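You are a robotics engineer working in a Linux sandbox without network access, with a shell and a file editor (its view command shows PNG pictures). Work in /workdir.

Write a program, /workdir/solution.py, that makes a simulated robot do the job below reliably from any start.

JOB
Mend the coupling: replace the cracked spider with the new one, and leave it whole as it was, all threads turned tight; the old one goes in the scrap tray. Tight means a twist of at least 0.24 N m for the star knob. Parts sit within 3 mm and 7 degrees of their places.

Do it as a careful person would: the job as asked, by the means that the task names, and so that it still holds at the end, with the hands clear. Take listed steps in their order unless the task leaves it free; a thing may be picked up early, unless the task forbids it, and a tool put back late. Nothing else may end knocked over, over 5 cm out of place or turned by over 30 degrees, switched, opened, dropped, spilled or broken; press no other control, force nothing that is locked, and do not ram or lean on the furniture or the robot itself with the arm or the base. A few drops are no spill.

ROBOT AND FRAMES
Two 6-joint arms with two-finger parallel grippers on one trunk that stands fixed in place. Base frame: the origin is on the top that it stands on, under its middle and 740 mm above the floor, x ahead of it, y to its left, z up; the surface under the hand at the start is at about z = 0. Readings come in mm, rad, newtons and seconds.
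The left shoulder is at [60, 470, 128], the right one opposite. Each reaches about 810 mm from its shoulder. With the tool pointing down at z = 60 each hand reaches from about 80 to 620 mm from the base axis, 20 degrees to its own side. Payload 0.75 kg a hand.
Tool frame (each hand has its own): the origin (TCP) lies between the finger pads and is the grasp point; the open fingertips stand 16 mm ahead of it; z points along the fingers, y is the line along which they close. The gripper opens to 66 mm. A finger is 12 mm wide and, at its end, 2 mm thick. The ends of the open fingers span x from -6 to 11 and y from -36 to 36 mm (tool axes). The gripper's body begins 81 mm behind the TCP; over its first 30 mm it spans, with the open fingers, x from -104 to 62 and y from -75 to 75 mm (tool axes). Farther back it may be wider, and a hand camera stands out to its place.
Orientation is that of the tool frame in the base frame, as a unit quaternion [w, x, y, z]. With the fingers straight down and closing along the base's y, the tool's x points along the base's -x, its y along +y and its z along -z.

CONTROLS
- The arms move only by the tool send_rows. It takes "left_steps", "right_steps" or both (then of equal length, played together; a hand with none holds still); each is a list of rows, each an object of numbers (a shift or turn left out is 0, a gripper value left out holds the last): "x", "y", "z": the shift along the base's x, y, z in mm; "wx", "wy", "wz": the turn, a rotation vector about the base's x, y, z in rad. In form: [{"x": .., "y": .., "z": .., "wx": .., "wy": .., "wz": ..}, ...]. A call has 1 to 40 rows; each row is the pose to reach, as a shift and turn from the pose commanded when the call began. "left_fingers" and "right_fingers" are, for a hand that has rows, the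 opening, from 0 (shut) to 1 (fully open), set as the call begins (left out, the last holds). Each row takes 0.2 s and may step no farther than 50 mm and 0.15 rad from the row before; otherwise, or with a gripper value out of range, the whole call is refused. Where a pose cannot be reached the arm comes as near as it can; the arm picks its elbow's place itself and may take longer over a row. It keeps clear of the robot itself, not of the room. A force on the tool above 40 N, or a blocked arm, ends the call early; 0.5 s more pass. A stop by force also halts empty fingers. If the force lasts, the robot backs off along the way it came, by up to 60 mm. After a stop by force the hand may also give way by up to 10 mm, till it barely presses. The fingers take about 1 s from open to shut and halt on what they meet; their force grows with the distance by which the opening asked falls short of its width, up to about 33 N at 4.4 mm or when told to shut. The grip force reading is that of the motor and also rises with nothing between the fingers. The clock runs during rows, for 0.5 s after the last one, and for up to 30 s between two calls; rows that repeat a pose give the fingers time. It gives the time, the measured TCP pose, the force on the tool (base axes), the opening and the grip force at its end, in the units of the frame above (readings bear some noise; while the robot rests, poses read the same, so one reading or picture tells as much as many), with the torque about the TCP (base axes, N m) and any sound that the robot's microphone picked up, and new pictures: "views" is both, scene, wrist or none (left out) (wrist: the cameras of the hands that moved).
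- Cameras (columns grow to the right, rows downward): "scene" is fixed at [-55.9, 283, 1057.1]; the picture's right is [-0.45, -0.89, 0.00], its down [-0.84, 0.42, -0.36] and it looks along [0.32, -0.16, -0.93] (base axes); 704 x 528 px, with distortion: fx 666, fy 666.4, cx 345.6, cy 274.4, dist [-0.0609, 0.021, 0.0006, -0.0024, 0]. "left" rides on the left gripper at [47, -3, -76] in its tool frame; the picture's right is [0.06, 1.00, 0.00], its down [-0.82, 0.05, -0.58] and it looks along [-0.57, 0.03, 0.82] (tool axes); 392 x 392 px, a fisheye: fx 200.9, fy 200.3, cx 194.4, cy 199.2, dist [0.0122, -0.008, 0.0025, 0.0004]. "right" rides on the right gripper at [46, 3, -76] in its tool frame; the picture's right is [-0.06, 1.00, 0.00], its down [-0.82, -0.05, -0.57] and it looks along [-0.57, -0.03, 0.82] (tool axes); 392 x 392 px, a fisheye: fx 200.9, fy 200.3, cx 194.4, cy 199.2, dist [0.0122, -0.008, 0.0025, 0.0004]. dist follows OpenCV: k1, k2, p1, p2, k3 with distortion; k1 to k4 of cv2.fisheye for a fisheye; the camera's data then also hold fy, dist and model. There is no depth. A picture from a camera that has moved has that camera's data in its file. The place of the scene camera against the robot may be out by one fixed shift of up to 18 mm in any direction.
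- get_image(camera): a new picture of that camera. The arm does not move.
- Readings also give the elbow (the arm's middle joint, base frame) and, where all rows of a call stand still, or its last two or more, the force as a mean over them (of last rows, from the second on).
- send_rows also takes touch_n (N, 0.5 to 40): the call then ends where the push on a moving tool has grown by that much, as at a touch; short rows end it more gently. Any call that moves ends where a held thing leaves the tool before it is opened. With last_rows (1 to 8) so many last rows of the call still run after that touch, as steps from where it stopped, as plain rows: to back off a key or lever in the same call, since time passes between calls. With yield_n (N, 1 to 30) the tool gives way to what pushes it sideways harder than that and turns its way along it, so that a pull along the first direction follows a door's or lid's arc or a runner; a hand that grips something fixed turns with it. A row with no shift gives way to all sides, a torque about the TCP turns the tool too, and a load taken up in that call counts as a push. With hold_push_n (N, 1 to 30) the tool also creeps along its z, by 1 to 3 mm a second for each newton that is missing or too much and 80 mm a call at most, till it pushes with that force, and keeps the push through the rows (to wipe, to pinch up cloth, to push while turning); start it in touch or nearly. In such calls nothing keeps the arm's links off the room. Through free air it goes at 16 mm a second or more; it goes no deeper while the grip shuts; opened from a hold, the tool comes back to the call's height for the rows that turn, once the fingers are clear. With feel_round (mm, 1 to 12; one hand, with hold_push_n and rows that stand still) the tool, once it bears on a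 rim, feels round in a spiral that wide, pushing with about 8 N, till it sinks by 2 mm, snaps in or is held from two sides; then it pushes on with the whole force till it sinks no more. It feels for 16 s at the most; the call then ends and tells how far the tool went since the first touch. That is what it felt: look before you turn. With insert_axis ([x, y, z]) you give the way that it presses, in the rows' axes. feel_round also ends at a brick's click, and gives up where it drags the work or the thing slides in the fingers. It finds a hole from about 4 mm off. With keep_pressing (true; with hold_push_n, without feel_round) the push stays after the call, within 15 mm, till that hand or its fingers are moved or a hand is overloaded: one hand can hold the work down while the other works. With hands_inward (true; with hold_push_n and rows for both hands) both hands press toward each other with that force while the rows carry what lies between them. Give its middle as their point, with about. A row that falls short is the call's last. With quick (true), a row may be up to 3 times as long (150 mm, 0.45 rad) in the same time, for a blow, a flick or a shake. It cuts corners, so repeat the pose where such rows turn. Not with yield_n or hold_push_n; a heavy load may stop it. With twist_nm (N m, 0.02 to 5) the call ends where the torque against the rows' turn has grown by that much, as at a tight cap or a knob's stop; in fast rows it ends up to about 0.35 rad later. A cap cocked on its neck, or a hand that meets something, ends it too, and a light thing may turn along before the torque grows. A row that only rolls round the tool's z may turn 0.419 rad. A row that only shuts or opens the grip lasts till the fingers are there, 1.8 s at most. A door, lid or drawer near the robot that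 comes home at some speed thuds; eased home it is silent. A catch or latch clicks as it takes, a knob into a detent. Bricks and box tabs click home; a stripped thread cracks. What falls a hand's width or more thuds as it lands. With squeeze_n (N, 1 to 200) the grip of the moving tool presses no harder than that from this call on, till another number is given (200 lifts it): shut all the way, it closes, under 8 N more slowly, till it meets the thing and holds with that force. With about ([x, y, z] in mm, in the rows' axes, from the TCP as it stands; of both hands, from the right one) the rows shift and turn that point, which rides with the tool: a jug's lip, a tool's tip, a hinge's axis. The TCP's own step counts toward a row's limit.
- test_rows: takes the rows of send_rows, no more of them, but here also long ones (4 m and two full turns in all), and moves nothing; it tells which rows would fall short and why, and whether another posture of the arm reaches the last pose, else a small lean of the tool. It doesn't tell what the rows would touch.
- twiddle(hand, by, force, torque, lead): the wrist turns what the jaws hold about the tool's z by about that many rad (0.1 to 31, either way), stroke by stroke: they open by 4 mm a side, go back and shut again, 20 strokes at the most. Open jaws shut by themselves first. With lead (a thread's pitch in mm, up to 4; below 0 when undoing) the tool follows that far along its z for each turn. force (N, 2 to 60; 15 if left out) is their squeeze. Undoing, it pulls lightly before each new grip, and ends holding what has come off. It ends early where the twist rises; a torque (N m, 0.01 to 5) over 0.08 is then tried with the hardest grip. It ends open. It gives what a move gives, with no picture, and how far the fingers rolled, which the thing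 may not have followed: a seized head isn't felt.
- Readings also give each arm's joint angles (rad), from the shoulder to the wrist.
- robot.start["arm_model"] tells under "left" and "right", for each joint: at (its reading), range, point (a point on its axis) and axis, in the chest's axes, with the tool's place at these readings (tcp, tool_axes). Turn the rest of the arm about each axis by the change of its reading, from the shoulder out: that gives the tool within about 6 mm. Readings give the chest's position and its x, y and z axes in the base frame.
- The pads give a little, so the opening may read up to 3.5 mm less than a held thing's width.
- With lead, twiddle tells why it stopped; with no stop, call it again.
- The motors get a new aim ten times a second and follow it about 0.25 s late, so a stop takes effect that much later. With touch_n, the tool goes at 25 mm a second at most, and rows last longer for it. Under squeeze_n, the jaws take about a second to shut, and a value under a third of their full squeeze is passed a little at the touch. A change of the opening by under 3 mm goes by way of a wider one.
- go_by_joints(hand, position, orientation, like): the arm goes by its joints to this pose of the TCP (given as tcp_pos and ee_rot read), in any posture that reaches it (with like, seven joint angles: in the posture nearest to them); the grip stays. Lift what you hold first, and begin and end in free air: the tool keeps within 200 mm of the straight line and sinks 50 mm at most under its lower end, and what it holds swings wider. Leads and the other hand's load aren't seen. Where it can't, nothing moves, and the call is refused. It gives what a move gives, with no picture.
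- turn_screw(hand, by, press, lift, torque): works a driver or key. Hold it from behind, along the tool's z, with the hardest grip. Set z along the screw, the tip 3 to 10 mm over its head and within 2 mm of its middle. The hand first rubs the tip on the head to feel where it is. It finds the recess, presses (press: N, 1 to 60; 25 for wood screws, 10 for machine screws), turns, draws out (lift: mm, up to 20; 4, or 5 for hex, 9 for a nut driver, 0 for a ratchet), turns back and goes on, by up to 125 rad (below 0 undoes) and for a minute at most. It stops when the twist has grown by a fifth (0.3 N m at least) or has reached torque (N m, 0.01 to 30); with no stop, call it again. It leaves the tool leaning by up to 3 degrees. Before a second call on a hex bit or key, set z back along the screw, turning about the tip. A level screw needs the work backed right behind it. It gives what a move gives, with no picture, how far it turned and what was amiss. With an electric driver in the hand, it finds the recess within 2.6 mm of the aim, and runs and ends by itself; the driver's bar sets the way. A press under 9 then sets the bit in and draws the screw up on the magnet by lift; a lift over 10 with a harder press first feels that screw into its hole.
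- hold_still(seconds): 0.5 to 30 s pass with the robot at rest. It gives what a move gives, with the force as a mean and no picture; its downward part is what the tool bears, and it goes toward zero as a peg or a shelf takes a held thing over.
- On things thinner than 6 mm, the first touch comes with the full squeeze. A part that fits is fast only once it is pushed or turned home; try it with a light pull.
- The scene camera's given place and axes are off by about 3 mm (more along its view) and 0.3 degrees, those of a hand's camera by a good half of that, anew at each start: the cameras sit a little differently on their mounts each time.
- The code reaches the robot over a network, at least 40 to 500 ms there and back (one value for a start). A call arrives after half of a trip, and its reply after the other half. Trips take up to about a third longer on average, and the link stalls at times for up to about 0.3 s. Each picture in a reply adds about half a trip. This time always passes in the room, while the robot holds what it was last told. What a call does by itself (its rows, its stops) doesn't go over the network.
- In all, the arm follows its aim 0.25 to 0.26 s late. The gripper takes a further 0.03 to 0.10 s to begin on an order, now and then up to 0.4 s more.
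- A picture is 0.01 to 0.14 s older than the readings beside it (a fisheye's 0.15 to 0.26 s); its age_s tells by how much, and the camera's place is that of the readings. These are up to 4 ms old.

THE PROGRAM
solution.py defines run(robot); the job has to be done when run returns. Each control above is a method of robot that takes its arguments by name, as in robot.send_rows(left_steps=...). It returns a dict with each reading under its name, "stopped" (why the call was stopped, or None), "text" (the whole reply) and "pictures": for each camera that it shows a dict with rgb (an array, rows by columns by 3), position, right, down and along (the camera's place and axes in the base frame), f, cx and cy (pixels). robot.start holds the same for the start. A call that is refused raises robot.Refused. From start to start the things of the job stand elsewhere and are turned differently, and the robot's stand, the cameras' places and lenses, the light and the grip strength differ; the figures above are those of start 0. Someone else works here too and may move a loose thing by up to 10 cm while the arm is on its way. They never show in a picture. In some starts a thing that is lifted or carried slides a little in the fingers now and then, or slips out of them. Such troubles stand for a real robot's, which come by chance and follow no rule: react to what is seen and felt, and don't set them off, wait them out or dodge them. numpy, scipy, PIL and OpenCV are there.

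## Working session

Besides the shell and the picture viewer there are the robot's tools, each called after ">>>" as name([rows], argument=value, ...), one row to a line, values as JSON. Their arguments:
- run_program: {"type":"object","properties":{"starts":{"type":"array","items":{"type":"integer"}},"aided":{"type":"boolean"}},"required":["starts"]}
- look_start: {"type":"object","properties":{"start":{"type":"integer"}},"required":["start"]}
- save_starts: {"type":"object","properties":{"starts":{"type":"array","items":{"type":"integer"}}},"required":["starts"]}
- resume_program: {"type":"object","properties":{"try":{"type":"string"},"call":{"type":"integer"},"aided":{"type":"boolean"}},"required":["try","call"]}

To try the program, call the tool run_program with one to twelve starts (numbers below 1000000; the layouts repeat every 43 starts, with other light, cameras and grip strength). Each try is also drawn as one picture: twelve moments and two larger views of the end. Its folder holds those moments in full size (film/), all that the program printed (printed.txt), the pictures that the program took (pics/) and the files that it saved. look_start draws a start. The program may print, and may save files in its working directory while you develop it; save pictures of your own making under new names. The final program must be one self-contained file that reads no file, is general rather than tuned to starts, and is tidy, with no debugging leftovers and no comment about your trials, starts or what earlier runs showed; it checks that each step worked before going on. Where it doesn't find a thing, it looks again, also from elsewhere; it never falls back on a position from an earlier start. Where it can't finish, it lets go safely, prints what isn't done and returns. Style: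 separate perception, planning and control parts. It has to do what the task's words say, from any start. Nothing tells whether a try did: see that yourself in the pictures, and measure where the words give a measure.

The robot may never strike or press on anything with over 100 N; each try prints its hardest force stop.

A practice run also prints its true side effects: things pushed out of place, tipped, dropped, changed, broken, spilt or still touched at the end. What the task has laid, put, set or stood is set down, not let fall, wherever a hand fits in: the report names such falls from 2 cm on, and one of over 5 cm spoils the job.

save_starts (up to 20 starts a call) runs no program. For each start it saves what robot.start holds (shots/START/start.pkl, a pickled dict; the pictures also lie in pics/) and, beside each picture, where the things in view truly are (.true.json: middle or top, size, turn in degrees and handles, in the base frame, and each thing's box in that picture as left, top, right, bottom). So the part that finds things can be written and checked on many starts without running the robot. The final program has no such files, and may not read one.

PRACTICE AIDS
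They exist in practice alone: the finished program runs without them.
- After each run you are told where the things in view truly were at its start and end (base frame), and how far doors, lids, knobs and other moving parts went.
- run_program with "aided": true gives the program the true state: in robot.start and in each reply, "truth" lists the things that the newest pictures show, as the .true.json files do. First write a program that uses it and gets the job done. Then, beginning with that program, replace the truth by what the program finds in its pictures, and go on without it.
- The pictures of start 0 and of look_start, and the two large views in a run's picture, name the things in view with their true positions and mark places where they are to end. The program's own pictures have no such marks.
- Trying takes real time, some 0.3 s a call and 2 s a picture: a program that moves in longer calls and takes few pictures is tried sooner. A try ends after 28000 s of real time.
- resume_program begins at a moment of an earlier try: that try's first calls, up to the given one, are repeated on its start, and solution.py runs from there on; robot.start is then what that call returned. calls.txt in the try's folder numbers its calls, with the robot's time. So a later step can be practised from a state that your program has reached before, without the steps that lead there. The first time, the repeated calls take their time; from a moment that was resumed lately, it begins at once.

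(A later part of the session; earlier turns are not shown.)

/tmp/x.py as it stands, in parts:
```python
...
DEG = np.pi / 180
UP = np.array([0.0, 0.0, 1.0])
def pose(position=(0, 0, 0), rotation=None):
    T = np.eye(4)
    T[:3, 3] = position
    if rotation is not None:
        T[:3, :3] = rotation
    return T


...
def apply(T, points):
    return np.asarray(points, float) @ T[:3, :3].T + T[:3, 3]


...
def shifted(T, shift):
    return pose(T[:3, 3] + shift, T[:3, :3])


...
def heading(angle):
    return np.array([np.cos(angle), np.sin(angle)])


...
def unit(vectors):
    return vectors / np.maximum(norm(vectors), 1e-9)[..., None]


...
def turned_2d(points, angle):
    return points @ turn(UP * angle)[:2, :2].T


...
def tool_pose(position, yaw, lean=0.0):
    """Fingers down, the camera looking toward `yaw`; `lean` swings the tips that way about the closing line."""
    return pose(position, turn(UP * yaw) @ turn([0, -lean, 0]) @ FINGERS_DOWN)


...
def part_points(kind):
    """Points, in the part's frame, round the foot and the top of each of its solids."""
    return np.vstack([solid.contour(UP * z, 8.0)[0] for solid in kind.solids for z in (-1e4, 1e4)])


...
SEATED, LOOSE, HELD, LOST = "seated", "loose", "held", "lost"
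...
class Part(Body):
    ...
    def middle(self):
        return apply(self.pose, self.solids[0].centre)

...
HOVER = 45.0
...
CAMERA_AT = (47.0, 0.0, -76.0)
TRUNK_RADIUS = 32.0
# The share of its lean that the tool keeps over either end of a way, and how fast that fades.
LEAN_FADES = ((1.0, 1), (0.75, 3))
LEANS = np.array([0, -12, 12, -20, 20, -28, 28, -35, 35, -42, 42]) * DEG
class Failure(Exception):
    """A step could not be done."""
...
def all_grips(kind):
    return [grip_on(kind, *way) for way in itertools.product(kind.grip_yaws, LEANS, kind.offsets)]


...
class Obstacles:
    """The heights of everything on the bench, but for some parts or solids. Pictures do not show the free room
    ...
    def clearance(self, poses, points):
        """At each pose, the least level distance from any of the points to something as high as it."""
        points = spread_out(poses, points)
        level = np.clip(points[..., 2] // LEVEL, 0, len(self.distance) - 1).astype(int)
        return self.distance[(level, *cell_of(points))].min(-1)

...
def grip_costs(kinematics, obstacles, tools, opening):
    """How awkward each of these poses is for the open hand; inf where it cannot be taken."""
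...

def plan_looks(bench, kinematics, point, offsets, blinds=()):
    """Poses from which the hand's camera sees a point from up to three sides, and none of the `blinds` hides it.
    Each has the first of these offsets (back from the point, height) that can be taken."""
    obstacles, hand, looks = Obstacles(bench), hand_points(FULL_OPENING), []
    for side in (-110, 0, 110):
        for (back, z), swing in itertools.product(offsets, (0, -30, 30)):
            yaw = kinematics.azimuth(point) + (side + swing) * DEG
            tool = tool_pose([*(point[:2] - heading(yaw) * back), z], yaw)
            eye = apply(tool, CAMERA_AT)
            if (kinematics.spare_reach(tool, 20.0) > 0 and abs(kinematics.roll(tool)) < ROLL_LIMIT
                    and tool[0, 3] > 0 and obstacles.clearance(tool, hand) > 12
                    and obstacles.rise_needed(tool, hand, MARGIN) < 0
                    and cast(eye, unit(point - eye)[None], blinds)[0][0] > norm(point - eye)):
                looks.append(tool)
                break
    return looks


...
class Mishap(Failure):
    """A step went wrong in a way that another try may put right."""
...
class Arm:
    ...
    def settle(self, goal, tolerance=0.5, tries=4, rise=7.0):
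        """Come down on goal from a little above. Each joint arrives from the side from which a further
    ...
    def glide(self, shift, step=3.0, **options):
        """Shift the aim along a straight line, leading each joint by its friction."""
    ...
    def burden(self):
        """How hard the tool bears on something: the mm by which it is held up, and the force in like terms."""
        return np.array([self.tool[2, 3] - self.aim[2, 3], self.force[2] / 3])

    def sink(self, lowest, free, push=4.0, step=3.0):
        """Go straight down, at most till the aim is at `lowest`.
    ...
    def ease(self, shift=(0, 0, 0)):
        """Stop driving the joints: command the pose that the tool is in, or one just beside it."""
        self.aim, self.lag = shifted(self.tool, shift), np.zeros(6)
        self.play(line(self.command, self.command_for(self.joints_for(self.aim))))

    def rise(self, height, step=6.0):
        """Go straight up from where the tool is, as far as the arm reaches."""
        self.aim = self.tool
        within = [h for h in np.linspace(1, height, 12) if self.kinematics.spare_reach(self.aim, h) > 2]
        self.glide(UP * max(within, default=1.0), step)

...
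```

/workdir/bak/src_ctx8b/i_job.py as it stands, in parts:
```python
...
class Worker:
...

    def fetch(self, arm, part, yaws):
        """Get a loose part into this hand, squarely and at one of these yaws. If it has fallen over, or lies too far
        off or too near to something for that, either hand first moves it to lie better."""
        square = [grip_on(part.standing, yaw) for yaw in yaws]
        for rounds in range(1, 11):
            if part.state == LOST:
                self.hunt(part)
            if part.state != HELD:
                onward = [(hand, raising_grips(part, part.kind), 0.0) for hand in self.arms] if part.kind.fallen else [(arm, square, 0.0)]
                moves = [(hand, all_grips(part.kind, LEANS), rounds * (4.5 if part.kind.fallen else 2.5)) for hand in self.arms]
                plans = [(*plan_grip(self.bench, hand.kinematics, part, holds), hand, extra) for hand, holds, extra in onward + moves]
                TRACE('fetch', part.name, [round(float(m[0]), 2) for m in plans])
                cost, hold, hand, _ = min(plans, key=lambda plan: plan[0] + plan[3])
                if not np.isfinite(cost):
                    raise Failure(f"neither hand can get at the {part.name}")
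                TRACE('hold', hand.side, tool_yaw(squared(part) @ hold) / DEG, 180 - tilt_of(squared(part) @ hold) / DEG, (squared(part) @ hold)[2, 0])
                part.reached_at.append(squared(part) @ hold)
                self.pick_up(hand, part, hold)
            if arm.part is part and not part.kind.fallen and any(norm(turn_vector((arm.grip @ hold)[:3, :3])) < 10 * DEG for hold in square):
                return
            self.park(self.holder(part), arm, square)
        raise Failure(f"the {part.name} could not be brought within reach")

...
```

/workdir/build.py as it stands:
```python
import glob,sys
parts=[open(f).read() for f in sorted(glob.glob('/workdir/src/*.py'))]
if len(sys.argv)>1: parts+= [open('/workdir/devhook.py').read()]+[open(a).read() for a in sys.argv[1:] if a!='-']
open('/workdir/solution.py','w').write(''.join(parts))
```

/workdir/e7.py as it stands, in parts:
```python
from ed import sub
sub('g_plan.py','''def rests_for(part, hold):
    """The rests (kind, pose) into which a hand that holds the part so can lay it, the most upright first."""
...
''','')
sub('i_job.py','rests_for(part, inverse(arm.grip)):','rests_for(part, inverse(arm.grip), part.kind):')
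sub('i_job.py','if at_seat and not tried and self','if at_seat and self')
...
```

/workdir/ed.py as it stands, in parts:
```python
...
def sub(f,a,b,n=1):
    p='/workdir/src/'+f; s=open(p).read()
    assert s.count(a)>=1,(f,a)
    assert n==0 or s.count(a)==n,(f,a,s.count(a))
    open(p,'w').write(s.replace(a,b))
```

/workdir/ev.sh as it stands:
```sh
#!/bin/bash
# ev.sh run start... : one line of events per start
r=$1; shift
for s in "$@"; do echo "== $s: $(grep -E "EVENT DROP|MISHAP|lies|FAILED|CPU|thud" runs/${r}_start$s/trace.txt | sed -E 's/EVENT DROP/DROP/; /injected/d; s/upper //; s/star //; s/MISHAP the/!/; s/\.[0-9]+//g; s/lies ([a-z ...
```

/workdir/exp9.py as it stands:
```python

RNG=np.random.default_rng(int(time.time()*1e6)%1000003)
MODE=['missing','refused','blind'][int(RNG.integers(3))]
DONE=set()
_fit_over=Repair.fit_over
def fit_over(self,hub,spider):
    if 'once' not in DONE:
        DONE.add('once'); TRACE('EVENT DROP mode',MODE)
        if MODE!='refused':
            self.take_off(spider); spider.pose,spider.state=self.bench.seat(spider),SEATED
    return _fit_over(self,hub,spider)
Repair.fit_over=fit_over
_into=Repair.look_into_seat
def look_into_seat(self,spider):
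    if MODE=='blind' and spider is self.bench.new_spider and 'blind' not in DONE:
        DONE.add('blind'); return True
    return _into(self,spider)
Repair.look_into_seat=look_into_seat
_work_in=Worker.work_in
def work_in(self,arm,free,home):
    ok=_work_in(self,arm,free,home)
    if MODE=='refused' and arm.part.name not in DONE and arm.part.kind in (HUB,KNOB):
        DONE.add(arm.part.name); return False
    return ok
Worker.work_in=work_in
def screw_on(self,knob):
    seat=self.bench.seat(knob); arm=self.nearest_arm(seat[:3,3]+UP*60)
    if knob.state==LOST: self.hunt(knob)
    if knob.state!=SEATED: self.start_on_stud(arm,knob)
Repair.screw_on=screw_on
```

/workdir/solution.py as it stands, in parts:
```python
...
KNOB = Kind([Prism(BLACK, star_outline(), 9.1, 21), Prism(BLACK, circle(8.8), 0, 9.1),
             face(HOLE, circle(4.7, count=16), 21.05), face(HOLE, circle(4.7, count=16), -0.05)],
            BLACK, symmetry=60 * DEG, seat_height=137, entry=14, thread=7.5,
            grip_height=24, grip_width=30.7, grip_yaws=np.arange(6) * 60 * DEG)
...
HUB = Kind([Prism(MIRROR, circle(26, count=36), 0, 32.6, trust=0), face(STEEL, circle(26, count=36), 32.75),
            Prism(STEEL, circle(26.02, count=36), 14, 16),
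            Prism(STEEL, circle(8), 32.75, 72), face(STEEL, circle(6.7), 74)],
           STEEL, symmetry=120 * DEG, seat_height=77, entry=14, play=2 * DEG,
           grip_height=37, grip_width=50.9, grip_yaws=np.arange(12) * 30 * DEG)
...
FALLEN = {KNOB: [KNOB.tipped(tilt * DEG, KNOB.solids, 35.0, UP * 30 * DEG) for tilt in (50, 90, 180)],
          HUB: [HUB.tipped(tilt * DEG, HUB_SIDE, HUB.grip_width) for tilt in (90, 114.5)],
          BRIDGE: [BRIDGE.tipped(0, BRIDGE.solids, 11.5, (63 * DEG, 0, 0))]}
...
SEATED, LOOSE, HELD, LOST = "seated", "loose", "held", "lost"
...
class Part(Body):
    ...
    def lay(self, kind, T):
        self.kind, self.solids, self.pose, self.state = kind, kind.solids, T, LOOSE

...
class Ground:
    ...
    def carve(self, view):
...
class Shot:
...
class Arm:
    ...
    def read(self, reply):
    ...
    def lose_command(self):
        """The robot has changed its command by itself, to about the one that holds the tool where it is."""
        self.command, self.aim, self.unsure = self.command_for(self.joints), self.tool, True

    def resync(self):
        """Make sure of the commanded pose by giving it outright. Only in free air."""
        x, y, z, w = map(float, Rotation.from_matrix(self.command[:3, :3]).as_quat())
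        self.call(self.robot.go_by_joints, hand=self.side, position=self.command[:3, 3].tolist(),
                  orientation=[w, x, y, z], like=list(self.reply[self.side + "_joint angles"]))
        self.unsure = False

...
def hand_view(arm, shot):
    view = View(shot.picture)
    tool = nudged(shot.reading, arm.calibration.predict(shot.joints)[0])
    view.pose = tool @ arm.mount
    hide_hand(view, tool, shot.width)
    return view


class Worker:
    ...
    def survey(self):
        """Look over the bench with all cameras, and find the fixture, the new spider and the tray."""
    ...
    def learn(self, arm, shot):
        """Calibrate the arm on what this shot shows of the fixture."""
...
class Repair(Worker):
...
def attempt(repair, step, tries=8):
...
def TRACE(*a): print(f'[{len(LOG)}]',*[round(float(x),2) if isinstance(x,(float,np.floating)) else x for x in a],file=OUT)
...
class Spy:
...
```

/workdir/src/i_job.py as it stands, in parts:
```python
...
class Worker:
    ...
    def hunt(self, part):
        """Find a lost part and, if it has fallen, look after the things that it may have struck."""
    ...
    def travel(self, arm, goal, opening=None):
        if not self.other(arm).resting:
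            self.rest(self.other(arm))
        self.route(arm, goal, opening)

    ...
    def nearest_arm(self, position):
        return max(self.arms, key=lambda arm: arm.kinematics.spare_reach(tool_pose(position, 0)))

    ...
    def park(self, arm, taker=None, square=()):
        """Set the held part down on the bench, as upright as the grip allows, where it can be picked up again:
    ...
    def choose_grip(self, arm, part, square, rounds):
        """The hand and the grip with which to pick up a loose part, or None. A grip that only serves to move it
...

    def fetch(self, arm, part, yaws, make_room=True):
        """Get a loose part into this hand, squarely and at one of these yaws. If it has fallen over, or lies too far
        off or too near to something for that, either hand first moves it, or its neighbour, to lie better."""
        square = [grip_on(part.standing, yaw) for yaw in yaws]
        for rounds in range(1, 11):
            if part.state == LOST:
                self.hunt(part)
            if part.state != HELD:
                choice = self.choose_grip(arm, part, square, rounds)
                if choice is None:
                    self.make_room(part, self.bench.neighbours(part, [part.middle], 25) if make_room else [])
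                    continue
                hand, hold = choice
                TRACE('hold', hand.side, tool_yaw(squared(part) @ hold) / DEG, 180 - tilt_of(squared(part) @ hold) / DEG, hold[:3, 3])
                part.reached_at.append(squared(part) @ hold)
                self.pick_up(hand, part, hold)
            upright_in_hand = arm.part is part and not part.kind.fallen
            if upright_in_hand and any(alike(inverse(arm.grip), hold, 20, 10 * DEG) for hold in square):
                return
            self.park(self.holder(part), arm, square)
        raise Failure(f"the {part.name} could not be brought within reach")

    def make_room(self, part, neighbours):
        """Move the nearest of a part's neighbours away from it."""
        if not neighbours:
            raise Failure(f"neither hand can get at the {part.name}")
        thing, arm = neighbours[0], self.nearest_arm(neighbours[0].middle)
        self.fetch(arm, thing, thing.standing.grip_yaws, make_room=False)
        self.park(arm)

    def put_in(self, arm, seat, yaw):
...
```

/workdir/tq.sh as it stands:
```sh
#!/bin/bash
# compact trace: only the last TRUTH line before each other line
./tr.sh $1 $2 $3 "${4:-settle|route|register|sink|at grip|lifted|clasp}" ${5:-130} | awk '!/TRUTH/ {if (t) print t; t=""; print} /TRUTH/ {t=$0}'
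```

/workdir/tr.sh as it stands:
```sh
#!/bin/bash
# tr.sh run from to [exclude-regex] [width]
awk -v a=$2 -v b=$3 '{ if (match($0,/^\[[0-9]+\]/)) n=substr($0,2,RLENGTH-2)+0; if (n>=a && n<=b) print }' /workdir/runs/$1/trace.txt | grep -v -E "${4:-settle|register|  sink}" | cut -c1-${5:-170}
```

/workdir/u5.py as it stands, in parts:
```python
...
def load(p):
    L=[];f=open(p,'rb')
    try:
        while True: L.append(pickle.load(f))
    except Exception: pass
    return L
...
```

```bash
cd /workdir && ./tq.sh 028_start36 355 445 "register|settle|sink|at grip|route" 190 | cut -c1-190 | head -120
```

```text
[357]    TRUTH upper hub (295.0, 1.0, 131.0) -89.0 0 [94.0, 169.0]
[357] grip upper hub 0 66 0.58 [-0.83 -0.15 37.07] [-0.15  0.4 ] -0.55
[358]    TRUTH upper hub (295.0, 1.0, 128.0) -89.0 0 [91.0, 165.0]
[358] over seat [ 0.31 -0.71  1.62] [-0.01 -0.07  0.18]
[365]    TRUTH upper hub (294.0, 0.0, 112.0) -90.0 0 [75.0, 149.0]
[365] offered upper hub -2.28 0.0 -0.03
[369] match upper hub 76 0.81 [299.87   1.24  75.6 ] -89.2 0.43
[369] seated upper hub [-0.46 -0.52 -1.4 ]
[370] shows new spider 32 0
[370] MISHAP the new spider does not show under the upper hub
[375] match upper hub 68 0.76 [300.     1.    75.15] -89.2 0.72
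[378] match upper hub 78 0.69 [299.58   1.02  74.81] -89.2 0.14
[382] match upper hub 76 0.52 [299.18   1.22  74.86] -89.2 1.53
[383] clasp upper hub 51.0 [-1.3  4.7  1.4]
[384]    TRUTH upper hub (294.0, 0.0, 130.0) -90.0 1 [93.0, 167.0]
[384] lifted upper hub [-0.49  0.02 -5.69] [-3.8  6.6 -5.3]
[385] grip upper hub 0 60 0.54 [-0.26 -0.43 35.92] [-0.07  1.8 ] 0.04
[385] spot upper hub 0 2.07 [272. 196.] 63.93 52.38
[386] EVENT send_rows 786.8 [237.5, 56.9, 154.5] [217.9, -434.1, 289.8] stopped in row 10 (left hand): the held thing left the tool; the commanded pose is now the measured one
[386]    TRUTH star knob (145.0, 272.0, 13.0) 76.0 49 [-12.0, 38.0]
[386] MISHAP the left arm was stopped: stopped in row 10 (left hand): the held thing left the tool; the commanded pose is now the measured one
[387]    TRUTH upper hub (161.0, 229.0, 26.0) 89.0 90 [-11.0, 62.0]
[388] HUNT upper hub
[396] identify upper hub 2 0 []
[402] identify upper hub 2 0 []
[408] identify upper hub 2 0 []
[415] identify upper hub 2 33 [22, 43]
[415] lies upper hub [150.29 230.69  23.3 ] 90.6 0.05 rest 90.0
[422] identify left star knob 3 0 []
[422] HUNT left star knob
[430] identify left star knob 2 71 [60, 42]
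[430] lies left star knob [147.91 274.76  15.35] 49.72 36.19 rest 50.0
[435] identify bridge 2 185 [100, 100]
[435] lies bridge [159.3  -12.2    4.21] 0.39 90.17 rest 0.0
[438] match new spider 20 0.2 [300.74   0.82  75.55] -88.8 4.07
[438] fetch upper hub [inf, inf, inf, inf]
[438] fetch left star knob [inf, inf, inf, inf]
[438] FAILED neither hand can get at the left star knob 
[442] CPU 39.62
```

View /workdir/runs/028_start36/film.png

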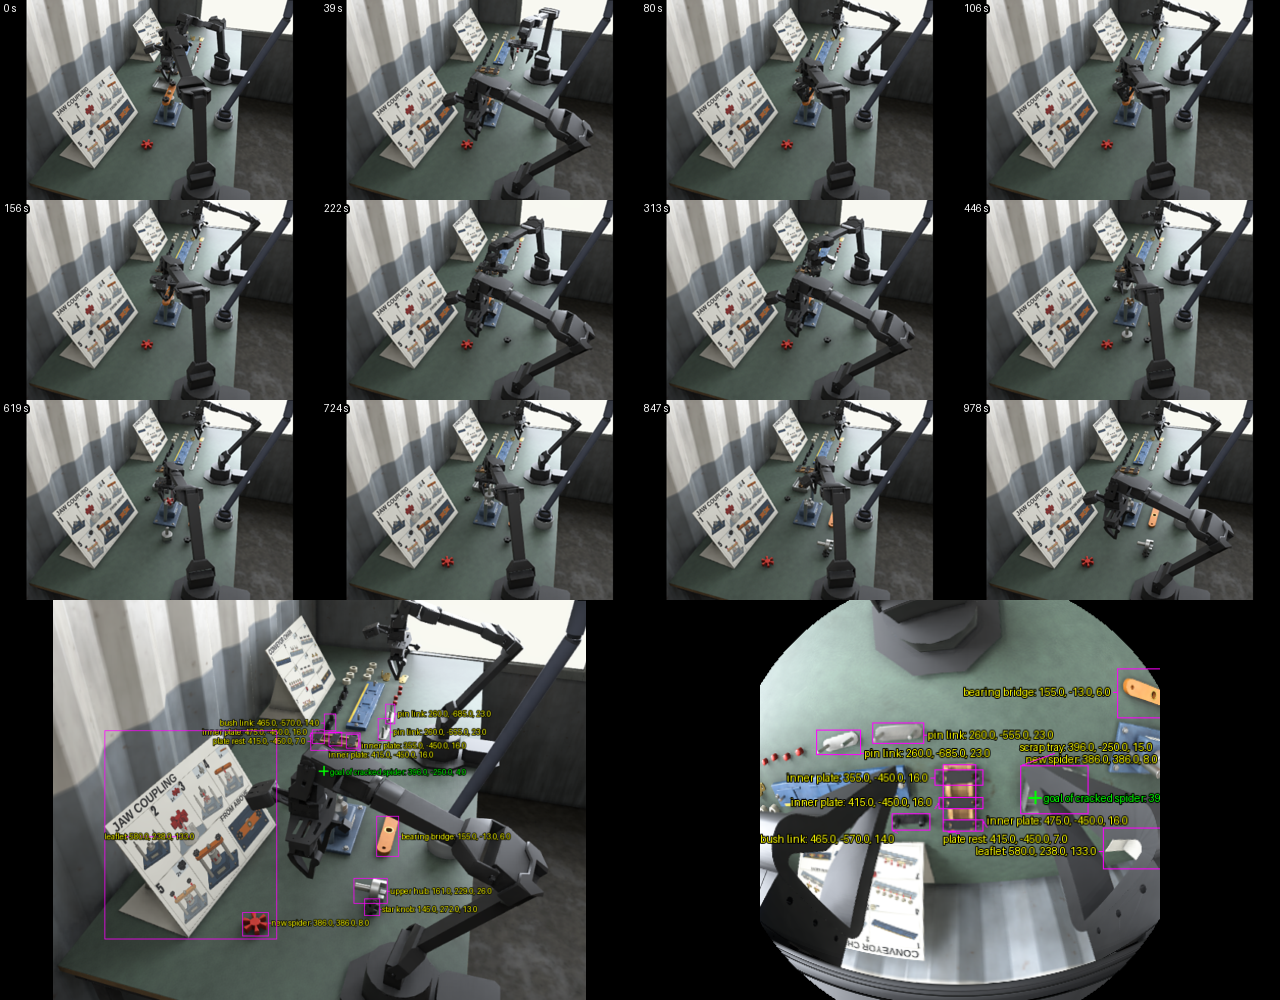

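```bash
cd /workdir
cp -r src bak/src_ctx11b; cp runs/028_start36/solution.py bak/sol028.py; cat rf1.py | head -30; sed -n 1,125p src/a_geometry.py; grep -n "CELL" src/a_geometry.py src/e_find.py | head
```

```text
import glob
R={}
def r(key,text,span=1):
    f,n=key.split(':'); R.setdefault(f,[]).append((int(n),span,text.strip('\n')))
r('b:36','''
               Prism(STEEL, circle(3.95, at, 16), 125, STUD_TOP - 0.1, trust=0.5),
               face(FACE, circle(3.45, at, 16), STUD_TOP))])''')
r('b:69','''
        """The same part, given a spin and then fallen over toward x.
        The fingers close along y, and `reach` past its middle."""''')
r('b:73','''
        grip_height = max(middle + 16 - reach, 18.5)
        return replace(self, solids=solids, rest=shifted(T, UP * middle), grip_height=grip_height, grip_width=width, **lying)''')
r('b:84','''
BRIDGE = Kind([Prism(ORANGE, rounded_box(186.1, 36.2, 18.09, 9), 0, 12,
                     holes=[circle(8.5)] + [circle(4.8, at, 16) for at in POSTS]),''')
r('c:166','''
    change = tones(view.colours(spots + step)) - tones(view.colours(spots - step))
    return shifts[np.clip((change * outline.steps[pick, None]).sum(-1), -0.05, 0.3).sum(0).argmax()]''',2)
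r('c:191','''
    """How far the picture's edges lie from the outline's, the weight and trust of each,
    and how they change with a nudge of the body."""''')
r('c:197','''
    J = pixel_jacobian(view, apply(body_pose, outline.points), pivot)
    return offset, weight, outline.trust, np.einsum("ni,nij->nj", across, J)''')
r('c:209','''
        misses = [edge_misses(view, outline, T, anchor[:3, 3], reach, search)
                  for view, outline in outlines if len(outline.points) >= 8]''')
r('d:47','''
            by_shift = pixel_jacobian(view, points, np.zeros(3))[..., :3]
"""Mends the jaw coupling: takes off the star knobs, the bridge and the upper hub, puts the cracked spider in the
scrap tray, fits the new one, puts everything back and turns the knobs tight.

Perception fits models of the parts to the pictures. The fixture's pose defines the frame of all work, and each
sight of it corrects the arms' own readings. Planning chooses grips, free places and ways between them.
Control carries out the steps, checks each one by eye or by feel, and tries again where it has gone wrong.
"""

import contextlib
import copy
import itertools
from dataclasses import dataclass, field, replace
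from functools import partial
from operator import attrgetter, itemgetter

import cv2
import numpy as np
from scipy import linalg, ndimage, spatial
from scipy.spatial.transform import Rotation

# ======================================================================================
# Geometry. Lengths are in mm and angles in rad; a pose is a 4 x 4 matrix.
# ======================================================================================

DEG = np.pi / 180
UP = np.array([0.0, 0.0, 1.0])


def pose(position=(0, 0, 0), rotation=None):
    T = np.eye(4)
    T[:3, 3] = position
    if rotation is not None:
        T[:3, :3] = rotation
    return T


def turn(vector):
    return Rotation.from_rotvec(vector).as_matrix()


def turn_vector(rotation):
    return Rotation.from_matrix(rotation).as_rotvec()


def upright(position, yaw=0.0):
    return pose(position, turn(UP * yaw))


def spun(yaw):
    return upright((0, 0, 0), yaw)


def inverse(T):
    return pose(-T[:3, :3].T @ T[:3, 3], T[:3, :3].T)


def apply(T, points):
    return np.asarray(points, float) @ T[:3, :3].T + T[:3, 3]


def spread_out(poses, points):
    """The points, given in a frame, at each of that frame's poses."""
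    return np.einsum("...ij,nj->...ni", poses[..., :3, :3], points) + poses[..., None, :3, 3]


def shifted(T, shift):
    return pose(T[:3, 3] + shift, T[:3, :3])


def nudged(T, step):
    """T shifted by step[:3] and turned about its own origin by step[3:], in the outer frame's axes."""
    return pose(T[:3, 3] + step[:3], turn(step[3:6]) @ T[:3, :3])


def difference(T, reference):
    """The step that nudges reference into T."""
    return np.r_[T[:3, 3] - reference[:3, 3], turn_vector(T[:3, :3] @ reference[:3, :3].T)]


def alike(T, reference, shift, angle):
    step = difference(T, reference)
    return norm(step[:3]) < shift and norm(step[3:]) < angle


def yaw_of(T):
    return np.arctan2(T[1, 0] - T[0, 1], T[0, 0] + T[1, 1])


def tilt_of(T):
    return np.arccos(np.clip(T[2, 2], -1, 1))


def levelled(T, z):
    return upright([T[0, 3], T[1, 3], z], yaw_of(T))


def wrap(angle, period=2 * np.pi):
    return (angle + period / 2) % period - period / 2


def heading(angle):
    return np.array([np.cos(angle), np.sin(angle)])


def norm(vectors):
    return np.linalg.norm(vectors, axis=-1)


def unit(vectors):
    return vectors / np.maximum(norm(vectors), 1e-9)[..., None]


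def circle(radius, centre=(0, 0), count=24):
    return heading(np.arange(count) * 2 * np.pi / count).T * radius + centre


def arc(radius, first, last, count, centre=(0, 0)):
    return heading(np.linspace(first, last, count)).T * radius + centre


def rounded_box(length, width, radius, count=4):
    x, y = length / 2 - radius, width / 2 - radius
    corners = [(x, y), (-x, y), (-x, -y), (x, -y)]
    points = np.vstack([arc(radius, k * np.pi / 2, (k + 1) * np.pi / 2, count, c) for k, c in enumerate(corners)])
    return points[norm(points - np.roll(points, 1, 0)) > 1e-6]
src/e_find.py:7:BENCH_LOW, BENCH_HIGH, CELL = np.array([-120.0, -560.0]), np.array([700.0, 560.0]), 4.0
src/e_find.py:17:    loops = [np.rint((loop - BENCH_LOW)[:, ::-1] / CELL * 16).astype(np.int32) for loop in loops]
src/e_find.py:18:    return cv2.fillPoly(np.zeros(np.ceil((BENCH_HIGH - BENCH_LOW) / CELL).astype(int), np.uint8), loops, 1, shift=4) > 0
src/e_find.py:27:    cells = np.rint((np.clip(points[..., :2], BENCH_LOW, BENCH_HIGH - CELL) - BENCH_LOW) / CELL).astype(int)
```

```bash
cd /workdir && python3 - <<'E'
from ed import sub
sub('g_plan.py','''def plan_looks(''','''def plan_shove(bench, kinematics, part):
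    """The best stroke of the shut fingers that shoves a part into the open: its cost, first pose and shift."""
    everything, others = Obstacles(bench), Obstacles(bench, [part])
    outline, strokes = apply(part.pose, part_points(part.kind)), []
    for angle, flip in itertools.product(np.arange(24) * 15 * DEG, (0, np.pi)):
        way = np.r_[heading(angle), 0]
        along, across = turned_2d(outline[:, :2] - part.middle[:2], -angle).T
        behind = along[np.abs(across) < 14].min(initial=0) - RUN_UP
        start = tool_pose(part.middle * [1, 1, 0] + way * behind + UP * 23, angle + flip)
        slides = np.array([pose(way * length) for length in np.linspace(10, SHOVE, 4)])
        hand = np.r_[grip_costs(kinematics, everything, start[None], 0),
                     grip_costs(kinematics, others, slides @ shifted(start, way * RUN_UP), 0)]
        room = others.clearance(slides, outline)
        cost = hand.max() + 8 * np.exp(-room / 12).mean() + (0 if room[-1] > 8 else np.inf)
        strokes.append((cost, start, way * (RUN_UP + SHOVE)))
    return min(strokes, key=itemgetter(0))


def plan_looks(''')
sub('g_plan.py','''TRUNK_RADIUS = 32.0
''','''TRUNK_RADIUS = 32.0
RUN_UP, SHOVE = 22.0, 40.0   # how far behind a part the fingers come down, and how far they shove it
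''')
sub('i_job.py',"def fetch(self, arm, part, yaws, make_room=True):","def fetch(self, arm, part, yaws):")
sub('i_job.py',"self.make_room(part, self.bench.neighbours(part, [part.middle], 25) if make_room else [])","self.make_room(part)")
sub('i_job.py','''    def make_room(self, part, neighbours):
        """Move the nearest of a part's neighbours away from it."""
        if not neighbours:
            raise Failure(f"neither hand can get at the {part.name}")
        thing, arm = neighbours[0], self.nearest_arm(neighbours[0].middle)
        self.fetch(arm, thing, thing.standing.grip_yaws, make_room=False)
        self.park(arm)
''','''    def make_room(self, part):
        """Lift a neighbour away from a part that no hand can grip or, failing that, shove one of them aside."""
        neighbours = self.bench.neighbours(part, [part.middle], 25)
        for thing in neighbours:
            arm = self.nearest_arm(thing.middle)
            if self.choose_grip(arm, thing, all_grips(thing.standing), 1):
                self.fetch(arm, thing, thing.standing.grip_yaws)
                return self.park(arm)
        for thing in (*neighbours, part):
            arm = self.nearest_arm(thing.middle)
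            cost, start, stroke = plan_shove(self.bench, arm.kinematics, thing)
            TRACE('shove', thing.name, cost, start[:3, 3], stroke)
            if np.isfinite(cost):
                return self.shove(arm, thing, start, stroke)
        raise Failure(f"neither hand can get at the {part.name}")

    def shove(self, arm, part, start, stroke):
        self.travel(arm, shifted(start, UP * HOVER), 0)
        arm.settle(shifted(start, UP * HOVER), 1.5, 3)
        if arm.sink(start[2, 3], np.maximum(arm.burden(), 0), 6.0, 7.0):
            raise Mishap(f"the fingers came down on something beside the {part.name}")
        arm.glide(stroke, 4.0, touch_n=20, may_stop=True)
        arm.ease(-unit(stroke) * 6)
        arm.rise(HOVER)
        part.pose, part.state = shifted(part.pose, unit(stroke) * SHOVE), LOST
        self.hunt(part)
''')
E
python3 mkfinal.py /tmp/x.py | grep -v shadows
cat > exp10.py <<'E'

MODE='blind'
_run2=run
def run(robot):
    f=open('/workdir/runs/028_start36/log.pkl','rb'); L=[pickle.load(f) for _ in range(439)]
    def fat(r):
        for p in r['pictures'].values():
            if p['rgb'].ndim<3: p['rgb']=cv2.imdecode(p['rgb'],1)
        return r
    class R:
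        start=L[0]; Refused=robot.Refused if robot else KeyError; i=0
        def __getattr__(s,n):
            def call(**k):
                R.i+=1
                if R.i>=len(L): return getattr(robot,n)(**k)
                assert L[R.i][0]==n,(R.i,n); return fat(L[R.i][2])
            return call
    _run2(R())
E
python3 build.py exp9.py exp10.py; mkdir -p /tmp/rp && cd /tmp/rp && python3 -c "
import runpy
runpy.run_path('/workdir/solution.py')['run'](None)"; grep -v "register\|TRUTH" trace.txt | tail -22 | cut -c1-200; sed -n '436,440p' /workdir/runs/028_start36/calls.txt
```

```text
undefined []
unused []
unread attributes set()
2274 lines; over 120: 0 over 130: 0 max 120
Stopped, as (222, 'go_by_joints'). Not done: put the cracked spider in the scrap tray; fit the new spider; fit the upper hub; fit the bridge; screw the left star knob tight; screw the right star knob tight; move the hands clear.
    self.route(arm, goal, opening)
    ~~~~~~~~~~^^^^^^^^^^^^^^^^^^^^
  File "/workdir/solution.py", line 1815, in route
    arm.resync()
    ~~~~~~~~~~^^
  File "/workdir/solution.py", line 1515, in resync
    self.call(self.robot.go_by_joints, hand=self.side, position=self.command[:3, 3].tolist(),
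    ~~~~~~~~~^^^^^^^^^^^^^^^^^^^^^^^^^^^^^^^^^^^^^^^^^^^^^^^^^^^^^^^^^^^^^^^^^^^^^^^^^^^^^^^^
              orientation=[w, x, y, z], like=list(self.reply[self.side + "_joint angles"]))
              ^^^^^^^^^^^^^^^^^^^^^^^^^^^^^^^^^^^^^^^^^^^^^^^^^^^^^^^^^^^^^^^^^^^^^^^^^^^^^
  File "/workdir/solution.py", line 1462, in call
    self.read(control(**arguments))
              ~~~~~~~^^^^^^^^^^^^^
  File "/workdir/solution.py", line 2324, in call
    r=getattr(s.r,n)(**k); LOG.append(n); pickle.dump((n,k,slim(r)),s.f); s.f.flush()
  File "/workdir/solution.py", line 2388, in call
    assert L[R.i][0]==n,(R.i,n); return fat(L[R.i][2])
           ^^^^^^^^^^^^
AssertionError: (222, 'go_by_joints')

[224] route [89.16 99.18 18.98] [230. 440. 290.] 32 290.0 0.0
[225] CPU 16.28
436 960.8 s send_rows
437 966.8 s send_rows
438 967.7 s send_rows
439 969.9 s send_rows
440 971.0 s send_rows
```

```bash
cd /workdir && diff <(grep -v TRUTH /tmp/rp/trace.txt) <(grep -v TRUTH runs/028_start36/trace.txt) | head -30 | cut -c1-200; grep -E "^\[2(1[5-9]|2[0-4])\]" runs/028_start36/trace.txt | grep -v "TRUTH\|register" | cut -c1-200
```

```text
215,216c215,216
< [186] match upper hub 80 0.53 [299.93   2.6   77.22] -89.22 2.44
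< [186] at grip [ 0.37 -0.27 -0.72] [-0.15  0.39  0.16]
---
> [186] match upper hub 80 0.52 [299.92   2.59  77.21] -89.22 2.44
> [186] at grip [ 0.37 -0.27 -0.73] [-0.15  0.39  0.16]
219,220c219,220
< [189] register 217 0.69 0.65 [-0.1  -0.27  0.07 -0.01 -0.02 -0.02]
< [189] grip upper hub 0 66 0.59 [ 0.   -0.59 37.64] [-1.43  2.24] -0.12
---
> [189] register 216 0.69 0.65 [-0.1  -0.27  0.07 -0.01 -0.02 -0.02]
> [189] grip upper hub 0 66 0.59 [-0.   -0.6  37.65] [-1.43  2.26] -0.12
222,226c222,226
< [189] route [299.87   2.08 137.36] [257.06 195.12  82.62] 14 158.37 0.0
< [191] register 49 0.83 2.08 [ 0.55 -1.24  0.21 -0.07 -0.01  0.08]
< [191] grip upper hub 0 79 0.64 [-0.15 -1.65 38.66] [-1.46  2.  ] 0.81
< [192] settle [ 1.98 -2.96  4.38] [-0.89 -0.26  0.28] [0. 0. 0. 0. 0. 0.] [0.5 0.9 1.7]
< [193] settle [-0.54 -0.04  0.01] [ 0.15 -0.12 -0.18] [-2.56 -6.47 -7.    5.44 -0.4  -1.38] [ 0.1 -0.1  1.7]
---
> [189] route [299.87   2.07 137.36] [257.06 195.12  82.63] 14 158.37 0.0
> [191] register 49 0.83 2.08 [ 0.55 -1.24  0.26 -0.07 -0.01  0.08]
> [191] grip upper hub 0 79 0.64 [-0.16 -1.66 38.66] [-1.46  2.01] 0.81
> [192] settle [ 1.98 -2.96  4.38] [-0.88 -0.25  0.28] [0. 0. 0. 0. 0. 0.] [0.5 0.9 1.7]
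> [193] settle [-0.54 -0.04  0.01] [ 0.16 -0.12 -0.17] [-2.53 -6.36 -7.15  5.37 -0.17 -1.28] [ 0.1 -0.1  1.7]
228c228
< [195]   sink [256.04 195.74  38.74] [-0.82 -0.55 -0.93] [2.3 0.  1.4]
---
> [195]   sink [256.04 195.74  38.74] [-0.82 -0.54 -0.93] [2.3 0.  1.4]
230,231c230,231
< [197]   sink [256.81 194.84  37.19] [-0.05 -1.45  3.51] [-0.2  1.3 16.7]
[215] match cracked spider 94 0.68 [301.15   2.22  75.09] -88.53 5.95
[215] at grip [-0.38  0.27  2.87] [-0.2  -0.05  0.14]
[216] settle [ 0.43 -0.52  0.95] [-0.2  -0.18 -0.06] [ -2.05 -11.72  -5.34   6.32   4.09  -3.93] [ 2.  -1.3  1.3]
[217] match cracked spider 91 0.64 [301.18   2.25  75.27] -88.42 5.55
[217] at grip [ 0.47 -0.51  1.26] [-0.29 -0.21  0.14]
[218] clasp cracked spider 54.5 [-1.7  2.   0.9]
[219] lifted cracked spider [-0.63 -1.05  1.04] [ 1.8 -2.7 -5.8]
[220] grip cracked spider 0 172 0.9 [-0.87  0.41 19.58] [ 1.79 -1.76] 0.5
[220] drop inf [ 408.38 -264.36] 12.0
[220] spot cracked spider 0 6.61 [90. 98.] 31.96 145.91
[220] route [299.46   0.96 119.23] [89.71 97.87 64.6 ] 30 131.74 0.0
[222] grip cracked spider 0 164 0.85 [-0.72  0.26 19.6 ] [ 1.8  -1.69] 0.48
[223] settle [ 0.68 -1.21  3.2 ] [-0.39  0.17  0.17] [0. 0. 0. 0. 0. 0.] [ 0.  -0.4  3.6]
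[224]   sink [89.08 99.71 20.61] [-0.6   1.64 -3.  ] [-0.3  2.3  2.8]
```

```bash
cd /workdir && grep -E "^\[2(0[0-9]|1[0-9]|2[0-4])\]" /tmp/rp/trace.txt | grep -v "TRUTH\|register" | cut -c1-170
```

```text
[201] match upper hub 87 0.88 [258.68 194.8   -0.04] -0.21 0.1
[201] STEP put the cracked spider in the scrap tray 439.2 347.5
[201] route [258.84 191.67  86.21] [300.33   1.76 165.  ] 15 165.0 0.0
[203] match cracked spider 61 0.84 [301.05   1.87  74.11] -88.78 6.5
[203] route [299.63   4.08 165.15] [300.82   1.05 139.06] 3 165.15 0.0
[205] match cracked spider 75 0.82 [301.     1.89  74.17] -88.62 6.38
[206] settle [-0.04 -0.62  6.28] [-0.69  0.01 -0.04] [0. 0. 0. 0. 0. 0.] [ 0.7 -1.   4.5]
[207] settle [ 0.14 -0.5   2.6 ] [-0.21  0.02 -0.04] [-1.37 -8.35 -4.02  5.08  2.82 -2.32] [-2.5  3.8  0.3]
[208] settle [0.82 0.33 0.59] [-0.2   0.02 -0.05] [-1.61 -8.96 -6.83  5.94  4.87 -2.89] [-4.1 10.2 -1.6]
[209] match cracked spider 79 0.69 [300.99   2.11  74.51] -88.49 5.87
[210]   sink [299.67   1.08 106.98] [-1.11 -0.29  2.51] [ 1.1 -2.6  3.4]
[211]   sink [299.84   0.52 101.01] [-0.93 -0.85  3.54] [ 0.7 -0.8  3.7]
[212]   sink [299.73   0.84  96.49] [-1.05 -0.53  2.01] [-1.2  1.9  2.1]
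[213] match cracked spider 73 0.63 [300.85   2.22  74.1 ] -88.62 6.1
[213] at grip [ 0.72  0.8  -2.12] [-0.42  0.06  0.08]
[214] settle [-0.45  0.25  1.63] [-0.13 -0.1   0.02] [-2.35 -9.69 -6.11  6.56  4.03 -3.96] [ 2.8 -4.7  2.7]
[215] match cracked spider 76 0.74 [300.86   2.31  74.19] -88.76 6.1
[215] at grip [-0.42  0.23  1.97] [-0.2  -0.05 -0.09]
[216] clasp cracked spider 65.9 [ 2.  -1.3  1.3]
[216] MISHAP the fingers did not close rightly on the cracked spider
[219] HUNT cracked spider
[220] match cracked spider 28 0.21 [299.02  -0.17  76.95] -96.01 2.95
[220] match cracked spider 50 0.26 [300.21  -0.77  92.45] -92.06 7.93
[220] match cracked spider 182 0.94 [299.85   0.09  99.58] -89.06 1.91
[220] route [299.46   0.91 119.25] [300.33   1.76 165.  ] 4 165.0 0.0
[221] FAILED (222, 'go_by_joints') Traceback (most recent call last):
[224] route [89.16 99.18 18.98] [230. 440. 290.] 32 290.0 0.0
```

```bash
cd /workdir && cat > exp10.py <<'E'

def run(robot):
    RUN,CALL='028_start36',438
    f=open(f'/workdir/runs/{RUN}/log.pkl','rb'); L=[pickle.load(f) for _ in range(CALL+1)]
    f=open(f'/workdir/runs/{RUN}/looks.pkl','rb'); K=[]
    with contextlib.suppress(EOFError):
        while True: K.append(pickle.load(f))
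    def fat(r):
        for p in r['pictures'].values():
            if p['rgb'].ndim<3: p['rgb']=cv2.imdecode(p['rgb'],1)
        return r
    class R:
        start=L[0]; Refused=KeyError; i=0
        def __getattr__(s,n):
            def call(**k):
                R.i+=1; return fat(L[R.i][2])
            return call
    rep=Repair(R()); rep.survey(); b=rep.bench
    for k in K:
        if k['call']>CALL: break
        arm=rep.arms[k['side']=='right']
        for p in b.parts: p.state,p.pose=k['parts'][p.name]
        shot=Shot(fat(L[k['call']][2])['pictures'][k['side']],k['reading'],k['joints'],k['width'])
        rep.learn(arm,shot); b.ground.carve(hand_view(arm,shot))
    b.hub.lay(FALLEN[HUB][0],b.hub.pose); b.knobs[0].lay(FALLEN[KNOB][0],b.knobs[0].pose)
    b.new_spider.state=SEATED
    for arm in rep.arms:
        arm.read(L[CALL][2]); arm.lose_command()
    rep.arms[0].resting=False
    if robot is None:
        for t in (b.knobs[0],b.hub):
            for a in rep.arms: print(t.name,t.middle,a.side,[x if np.ndim(x)<2 else x[:3,3] for x in plan_shove(b,a.kinematics,t)])
        return
    rep.robot=Spy(robot)
    for arm in rep.arms: arm.robot=rep.robot
    rep.arms[0].resync()
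    try: attempt(rep,partial(rep.fit_over,b.hub,b.new_spider)); print('hub fitted')
    except Exception: TRACE('FAILED',traceback.format_exc()); print(traceback.format_exc()[-300:])
E
python3 build.py exp10.py; cd /tmp/rp && python3 -c "
import runpy
runpy.run_path('/workdir/solution.py')['run'](None)"
```

```text
left star knob [147.91 274.76  15.35] left [np.float64(inf), array([109.21, 274.76,  23.  ]), array([62.,  0.,  0.])]
left star knob [147.91 274.76  15.35] right [np.float64(inf), array([109.21, 274.76,  23.  ]), array([62.,  0.,  0.])]
upper hub [150.29 230.69  23.3 ] left [np.float64(5.911001631386048), array([220.59, 249.52,  23.  ]), array([-59.89, -16.05,   0.  ])]
upper hub [150.29 230.69  23.3 ] right [np.float64(inf), array([104.65, 230.69,  23.  ]), array([62.,  0.,  0.])]
```

>>> resume_program(try="028_start36", call=438, aided=true)

```text
start 36: the program ran to its end; ended at 1429 s after 220 calls; force stops 0; side effects: none; picture: runs/029_start36/film.png
truly, at the start (base frame, mm): new spider middle [335.0, 262.0, 8.0], turned -180.0 degrees; upper hub middle [295.0, 0.0, 114.0], turned -90.0 degrees; bearing bridge middle [295.0, 0.0, 131.0], turned -90.0 degrees; star knob middle [295.0, 75.0, 148.0], turned -90.0 degrees; star knob middle [295.0, -75.0, 148.0], turned -90.0 degrees; cracked spider middle [295.0, 0.0, 83.0], turned -90.0 degrees; scrap tray top [395.0, -250.0, 4.0], turned -94.0 degrees; scrap tray middle [395.0, -250.0, 15.0], turned -94.0 degrees; leaflet middle [580.0, 238.0, 133.0], turned -97.0 degrees
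truly, at the end (base frame, mm): new spider middle [295.0, 0.0, 83.0], turned 90.0 degrees; upper hub middle [295.0, -1.0, 114.0], turned 30.0 degrees; bearing bridge middle [155.0, -13.0, 6.0], turned -91.0 degrees; star knob middle [145.0, 272.0, 13.0], turned 76.0 degrees; star knob middle [445.0, -86.0, 11.0], turned -63.0 degrees; cracked spider middle [395.0, -249.0, 12.0], turned -4.0 degrees; scrap tray top [396.0, -250.0, 4.0], turned -94.0 degrees; inner plate middle [355.0, -450.0, 16.0], turned -89.0 degrees; pin link middle [260.0, -555.0, 23.0], turned -93.0 degrees; scrap tray middle [396.0, -250.0, 15.0], turned -94.0 degrees; inner plate middle [415.0, -450.0, 16.0], turned -92.0 degrees; plate rest middle [415.0, -450.0, 7.0], turned -90.0 degrees; inner plate middle [475.0, -450.0, 16.0], turned -89.0 degrees; pin link middle [260.0, -685.0, 23.0], turned -86.0 degrees; leaflet middle [580.0, 238.0, 133.0], turned -97.0 degrees; bush link middle [465.0, -570.0, 14.0], turned -88.0 degrees
hub fitted
```

```bash
cd /workdir; W=900 ./ev.sh 029 36; ./tq.sh 029_start36 0 40 "register|settle|route" 170 | cut -c1-170 | head -50
```

```text
== 36: 27:hub@ 90;62:hub@ 90;83:! left hand has run into something;87:! place for the hub is not free;92:! place for the hub is not free;112:hub@ 0;151:new spider@ 0;
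[0] mount [ 1.13  0.83 -3.35]
[0] mount [ 2.46 -1.97  0.51]
[0] fixture 219 0.84 [285.32 -17.24   2.84] 89.45
[0] fixture 242 0.86 [286.57 -16.82   3.11] 89.63
[0] fixture 81 0.3 [286.78 -79.84   7.36] 89.76
[0] fixture 160 0.89 [256.31   7.53  -2.5 ] 93.02
[0] fixture 240 0.9 [268.25  -3.55  -9.7 ] 92.85
[0] fixture 291 0.93 [268.4   -2.4   -3.88] 92.58
[0] F [300.33   1.76   0.  ] -89.2
[0] match new spider 48 0.83 [337.39 267.89  -0.09] 1.28 0.03
[0] match new spider 41 0.91 [338.21 267.9    0.75] 0.95 0.19
[0] match new spider 67 0.86 [337.75 268.75   1.17] 0.89 0.17
[0] match new spider 29 0.91 [338.83 266.77   0.85] 1.12 0.09
[0] match scrap tray 16 0.39 [291.09 -29.9    0.54] 90.86 0.05
[0] match scrap tray 17 0.27 [558.63 417.38   1.86] 82.94 0.17
[0] match scrap tray 10 0.16 [ 53.41 422.16   0.44] 135.27 0.06
[0] match scrap tray 20 0.43 [512.21 101.09   2.01] 70.51 0.06
[0] match scrap tray 12 0.29 [622.52  62.38  -0.41] 71.91 0.04
[0] match scrap tray 0 0.0 [ 572.99 -560.01    0.  ] 90.0 0.0
[0] match scrap tray 0 0.0 [-120.  136.    0.] -0.0 0.0
[0] match scrap tray 7 0.32 [ 406.61 -236.26   -1.25] 84.6 0.03
[0] match scrap tray 0 0.0 [-120.  223.    0.] 0.0 0.0
[0] match scrap tray 0 0.0 [-120.02  159.92   -0.  ] -0.22 0.0
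[0] match scrap tray 0 0.0 [-116.98  327.98   -0.  ] -0.03 0.0
[0] match scrap tray 12 0.3 [555.87 232.39   2.47] 172.48 0.31
[0] match scrap tray 51 0.77 [ 404.22 -250.27   -0.54] 87.07 0.57
[0] match scrap tray 13 0.23 [-4.56 12.03  0.76] 106.26 0.09
[0] match scrap tray 23 0.41 [553.91  82.19   0.16] 173.06 0.18
[0] match scrap tray 21 0.58 [ 420.   -260.71    1.22] -3.23 0.17
[0] match scrap tray 62 0.67 [ 403.25 -248.06    0.46] 86.92 0.38
[0] match scrap tray 13 0.52 [-133.12 -108.69    1.67] 0.09 0.22
[0] match scrap tray 3 0.07 [ 19.62 556.12  -0.17] 94.57 0.01
[0] match scrap tray 31 0.6 [ 392.12 -234.29   -1.87] 176.91 0.23
[0] match scrap tray 8 0.22 [-133.1  -151.77    1.33] 0.86 0.17
[0]    TRUTH leaflet (580.0, 238.0, 133.0) -97.0 0 [0.0, 265.0]
[3] match new spider 22 0.22 [300.36   0.46  74.68] -89.52 2.48
[3] fetch upper hub [inf, inf, inf, inf]
[3] fetch left star knob [inf, inf, inf, inf]
[3] shove left star knob inf [109.21 274.76  23.  ] [62.  0.  0.]
[3] shove upper hub 5.91 [220.59 249.52  23.  ] [-59.89 -16.05   0.  ]
[7]   sink [220.87 249.37  61.66] [ 0.29 -0.16  0.66] [ 1.2 -0.5  3.8]
[8]   sink [220.37 249.66  54.55] [-0.22  0.13  0.55] [0.7 0.7 3.6]
[9]   sink [220.56 249.05  47.56] [-0.03 -0.47  0.56] [ 0.5 -0.9  4. ]
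[10]   sink [220.18 249.14  40.56] [-0.41 -0.39  0.56] [ 0.7 -0.7  4.3]
[11]   sink [220.25 248.72  33.56] [-0.34 -0.8   0.56] [ 0.5 -0.9  4.1]
[12]   sink [220.31 248.01  25.66] [-0.27 -1.51 -0.34] [ 0.9 -0.6  4.2]
[13]   sink [219.97 248.5   23.58] [-0.62 -1.02  0.58] [ 1.3 -0.4  3.9]
[14]    TRUTH upper hub (118.0, 226.0, 26.0) 75.0 90 [-11.0, 62.0]
[16] HUNT upper hub
[27] identify upper hub 2 21 [19, 40]
```

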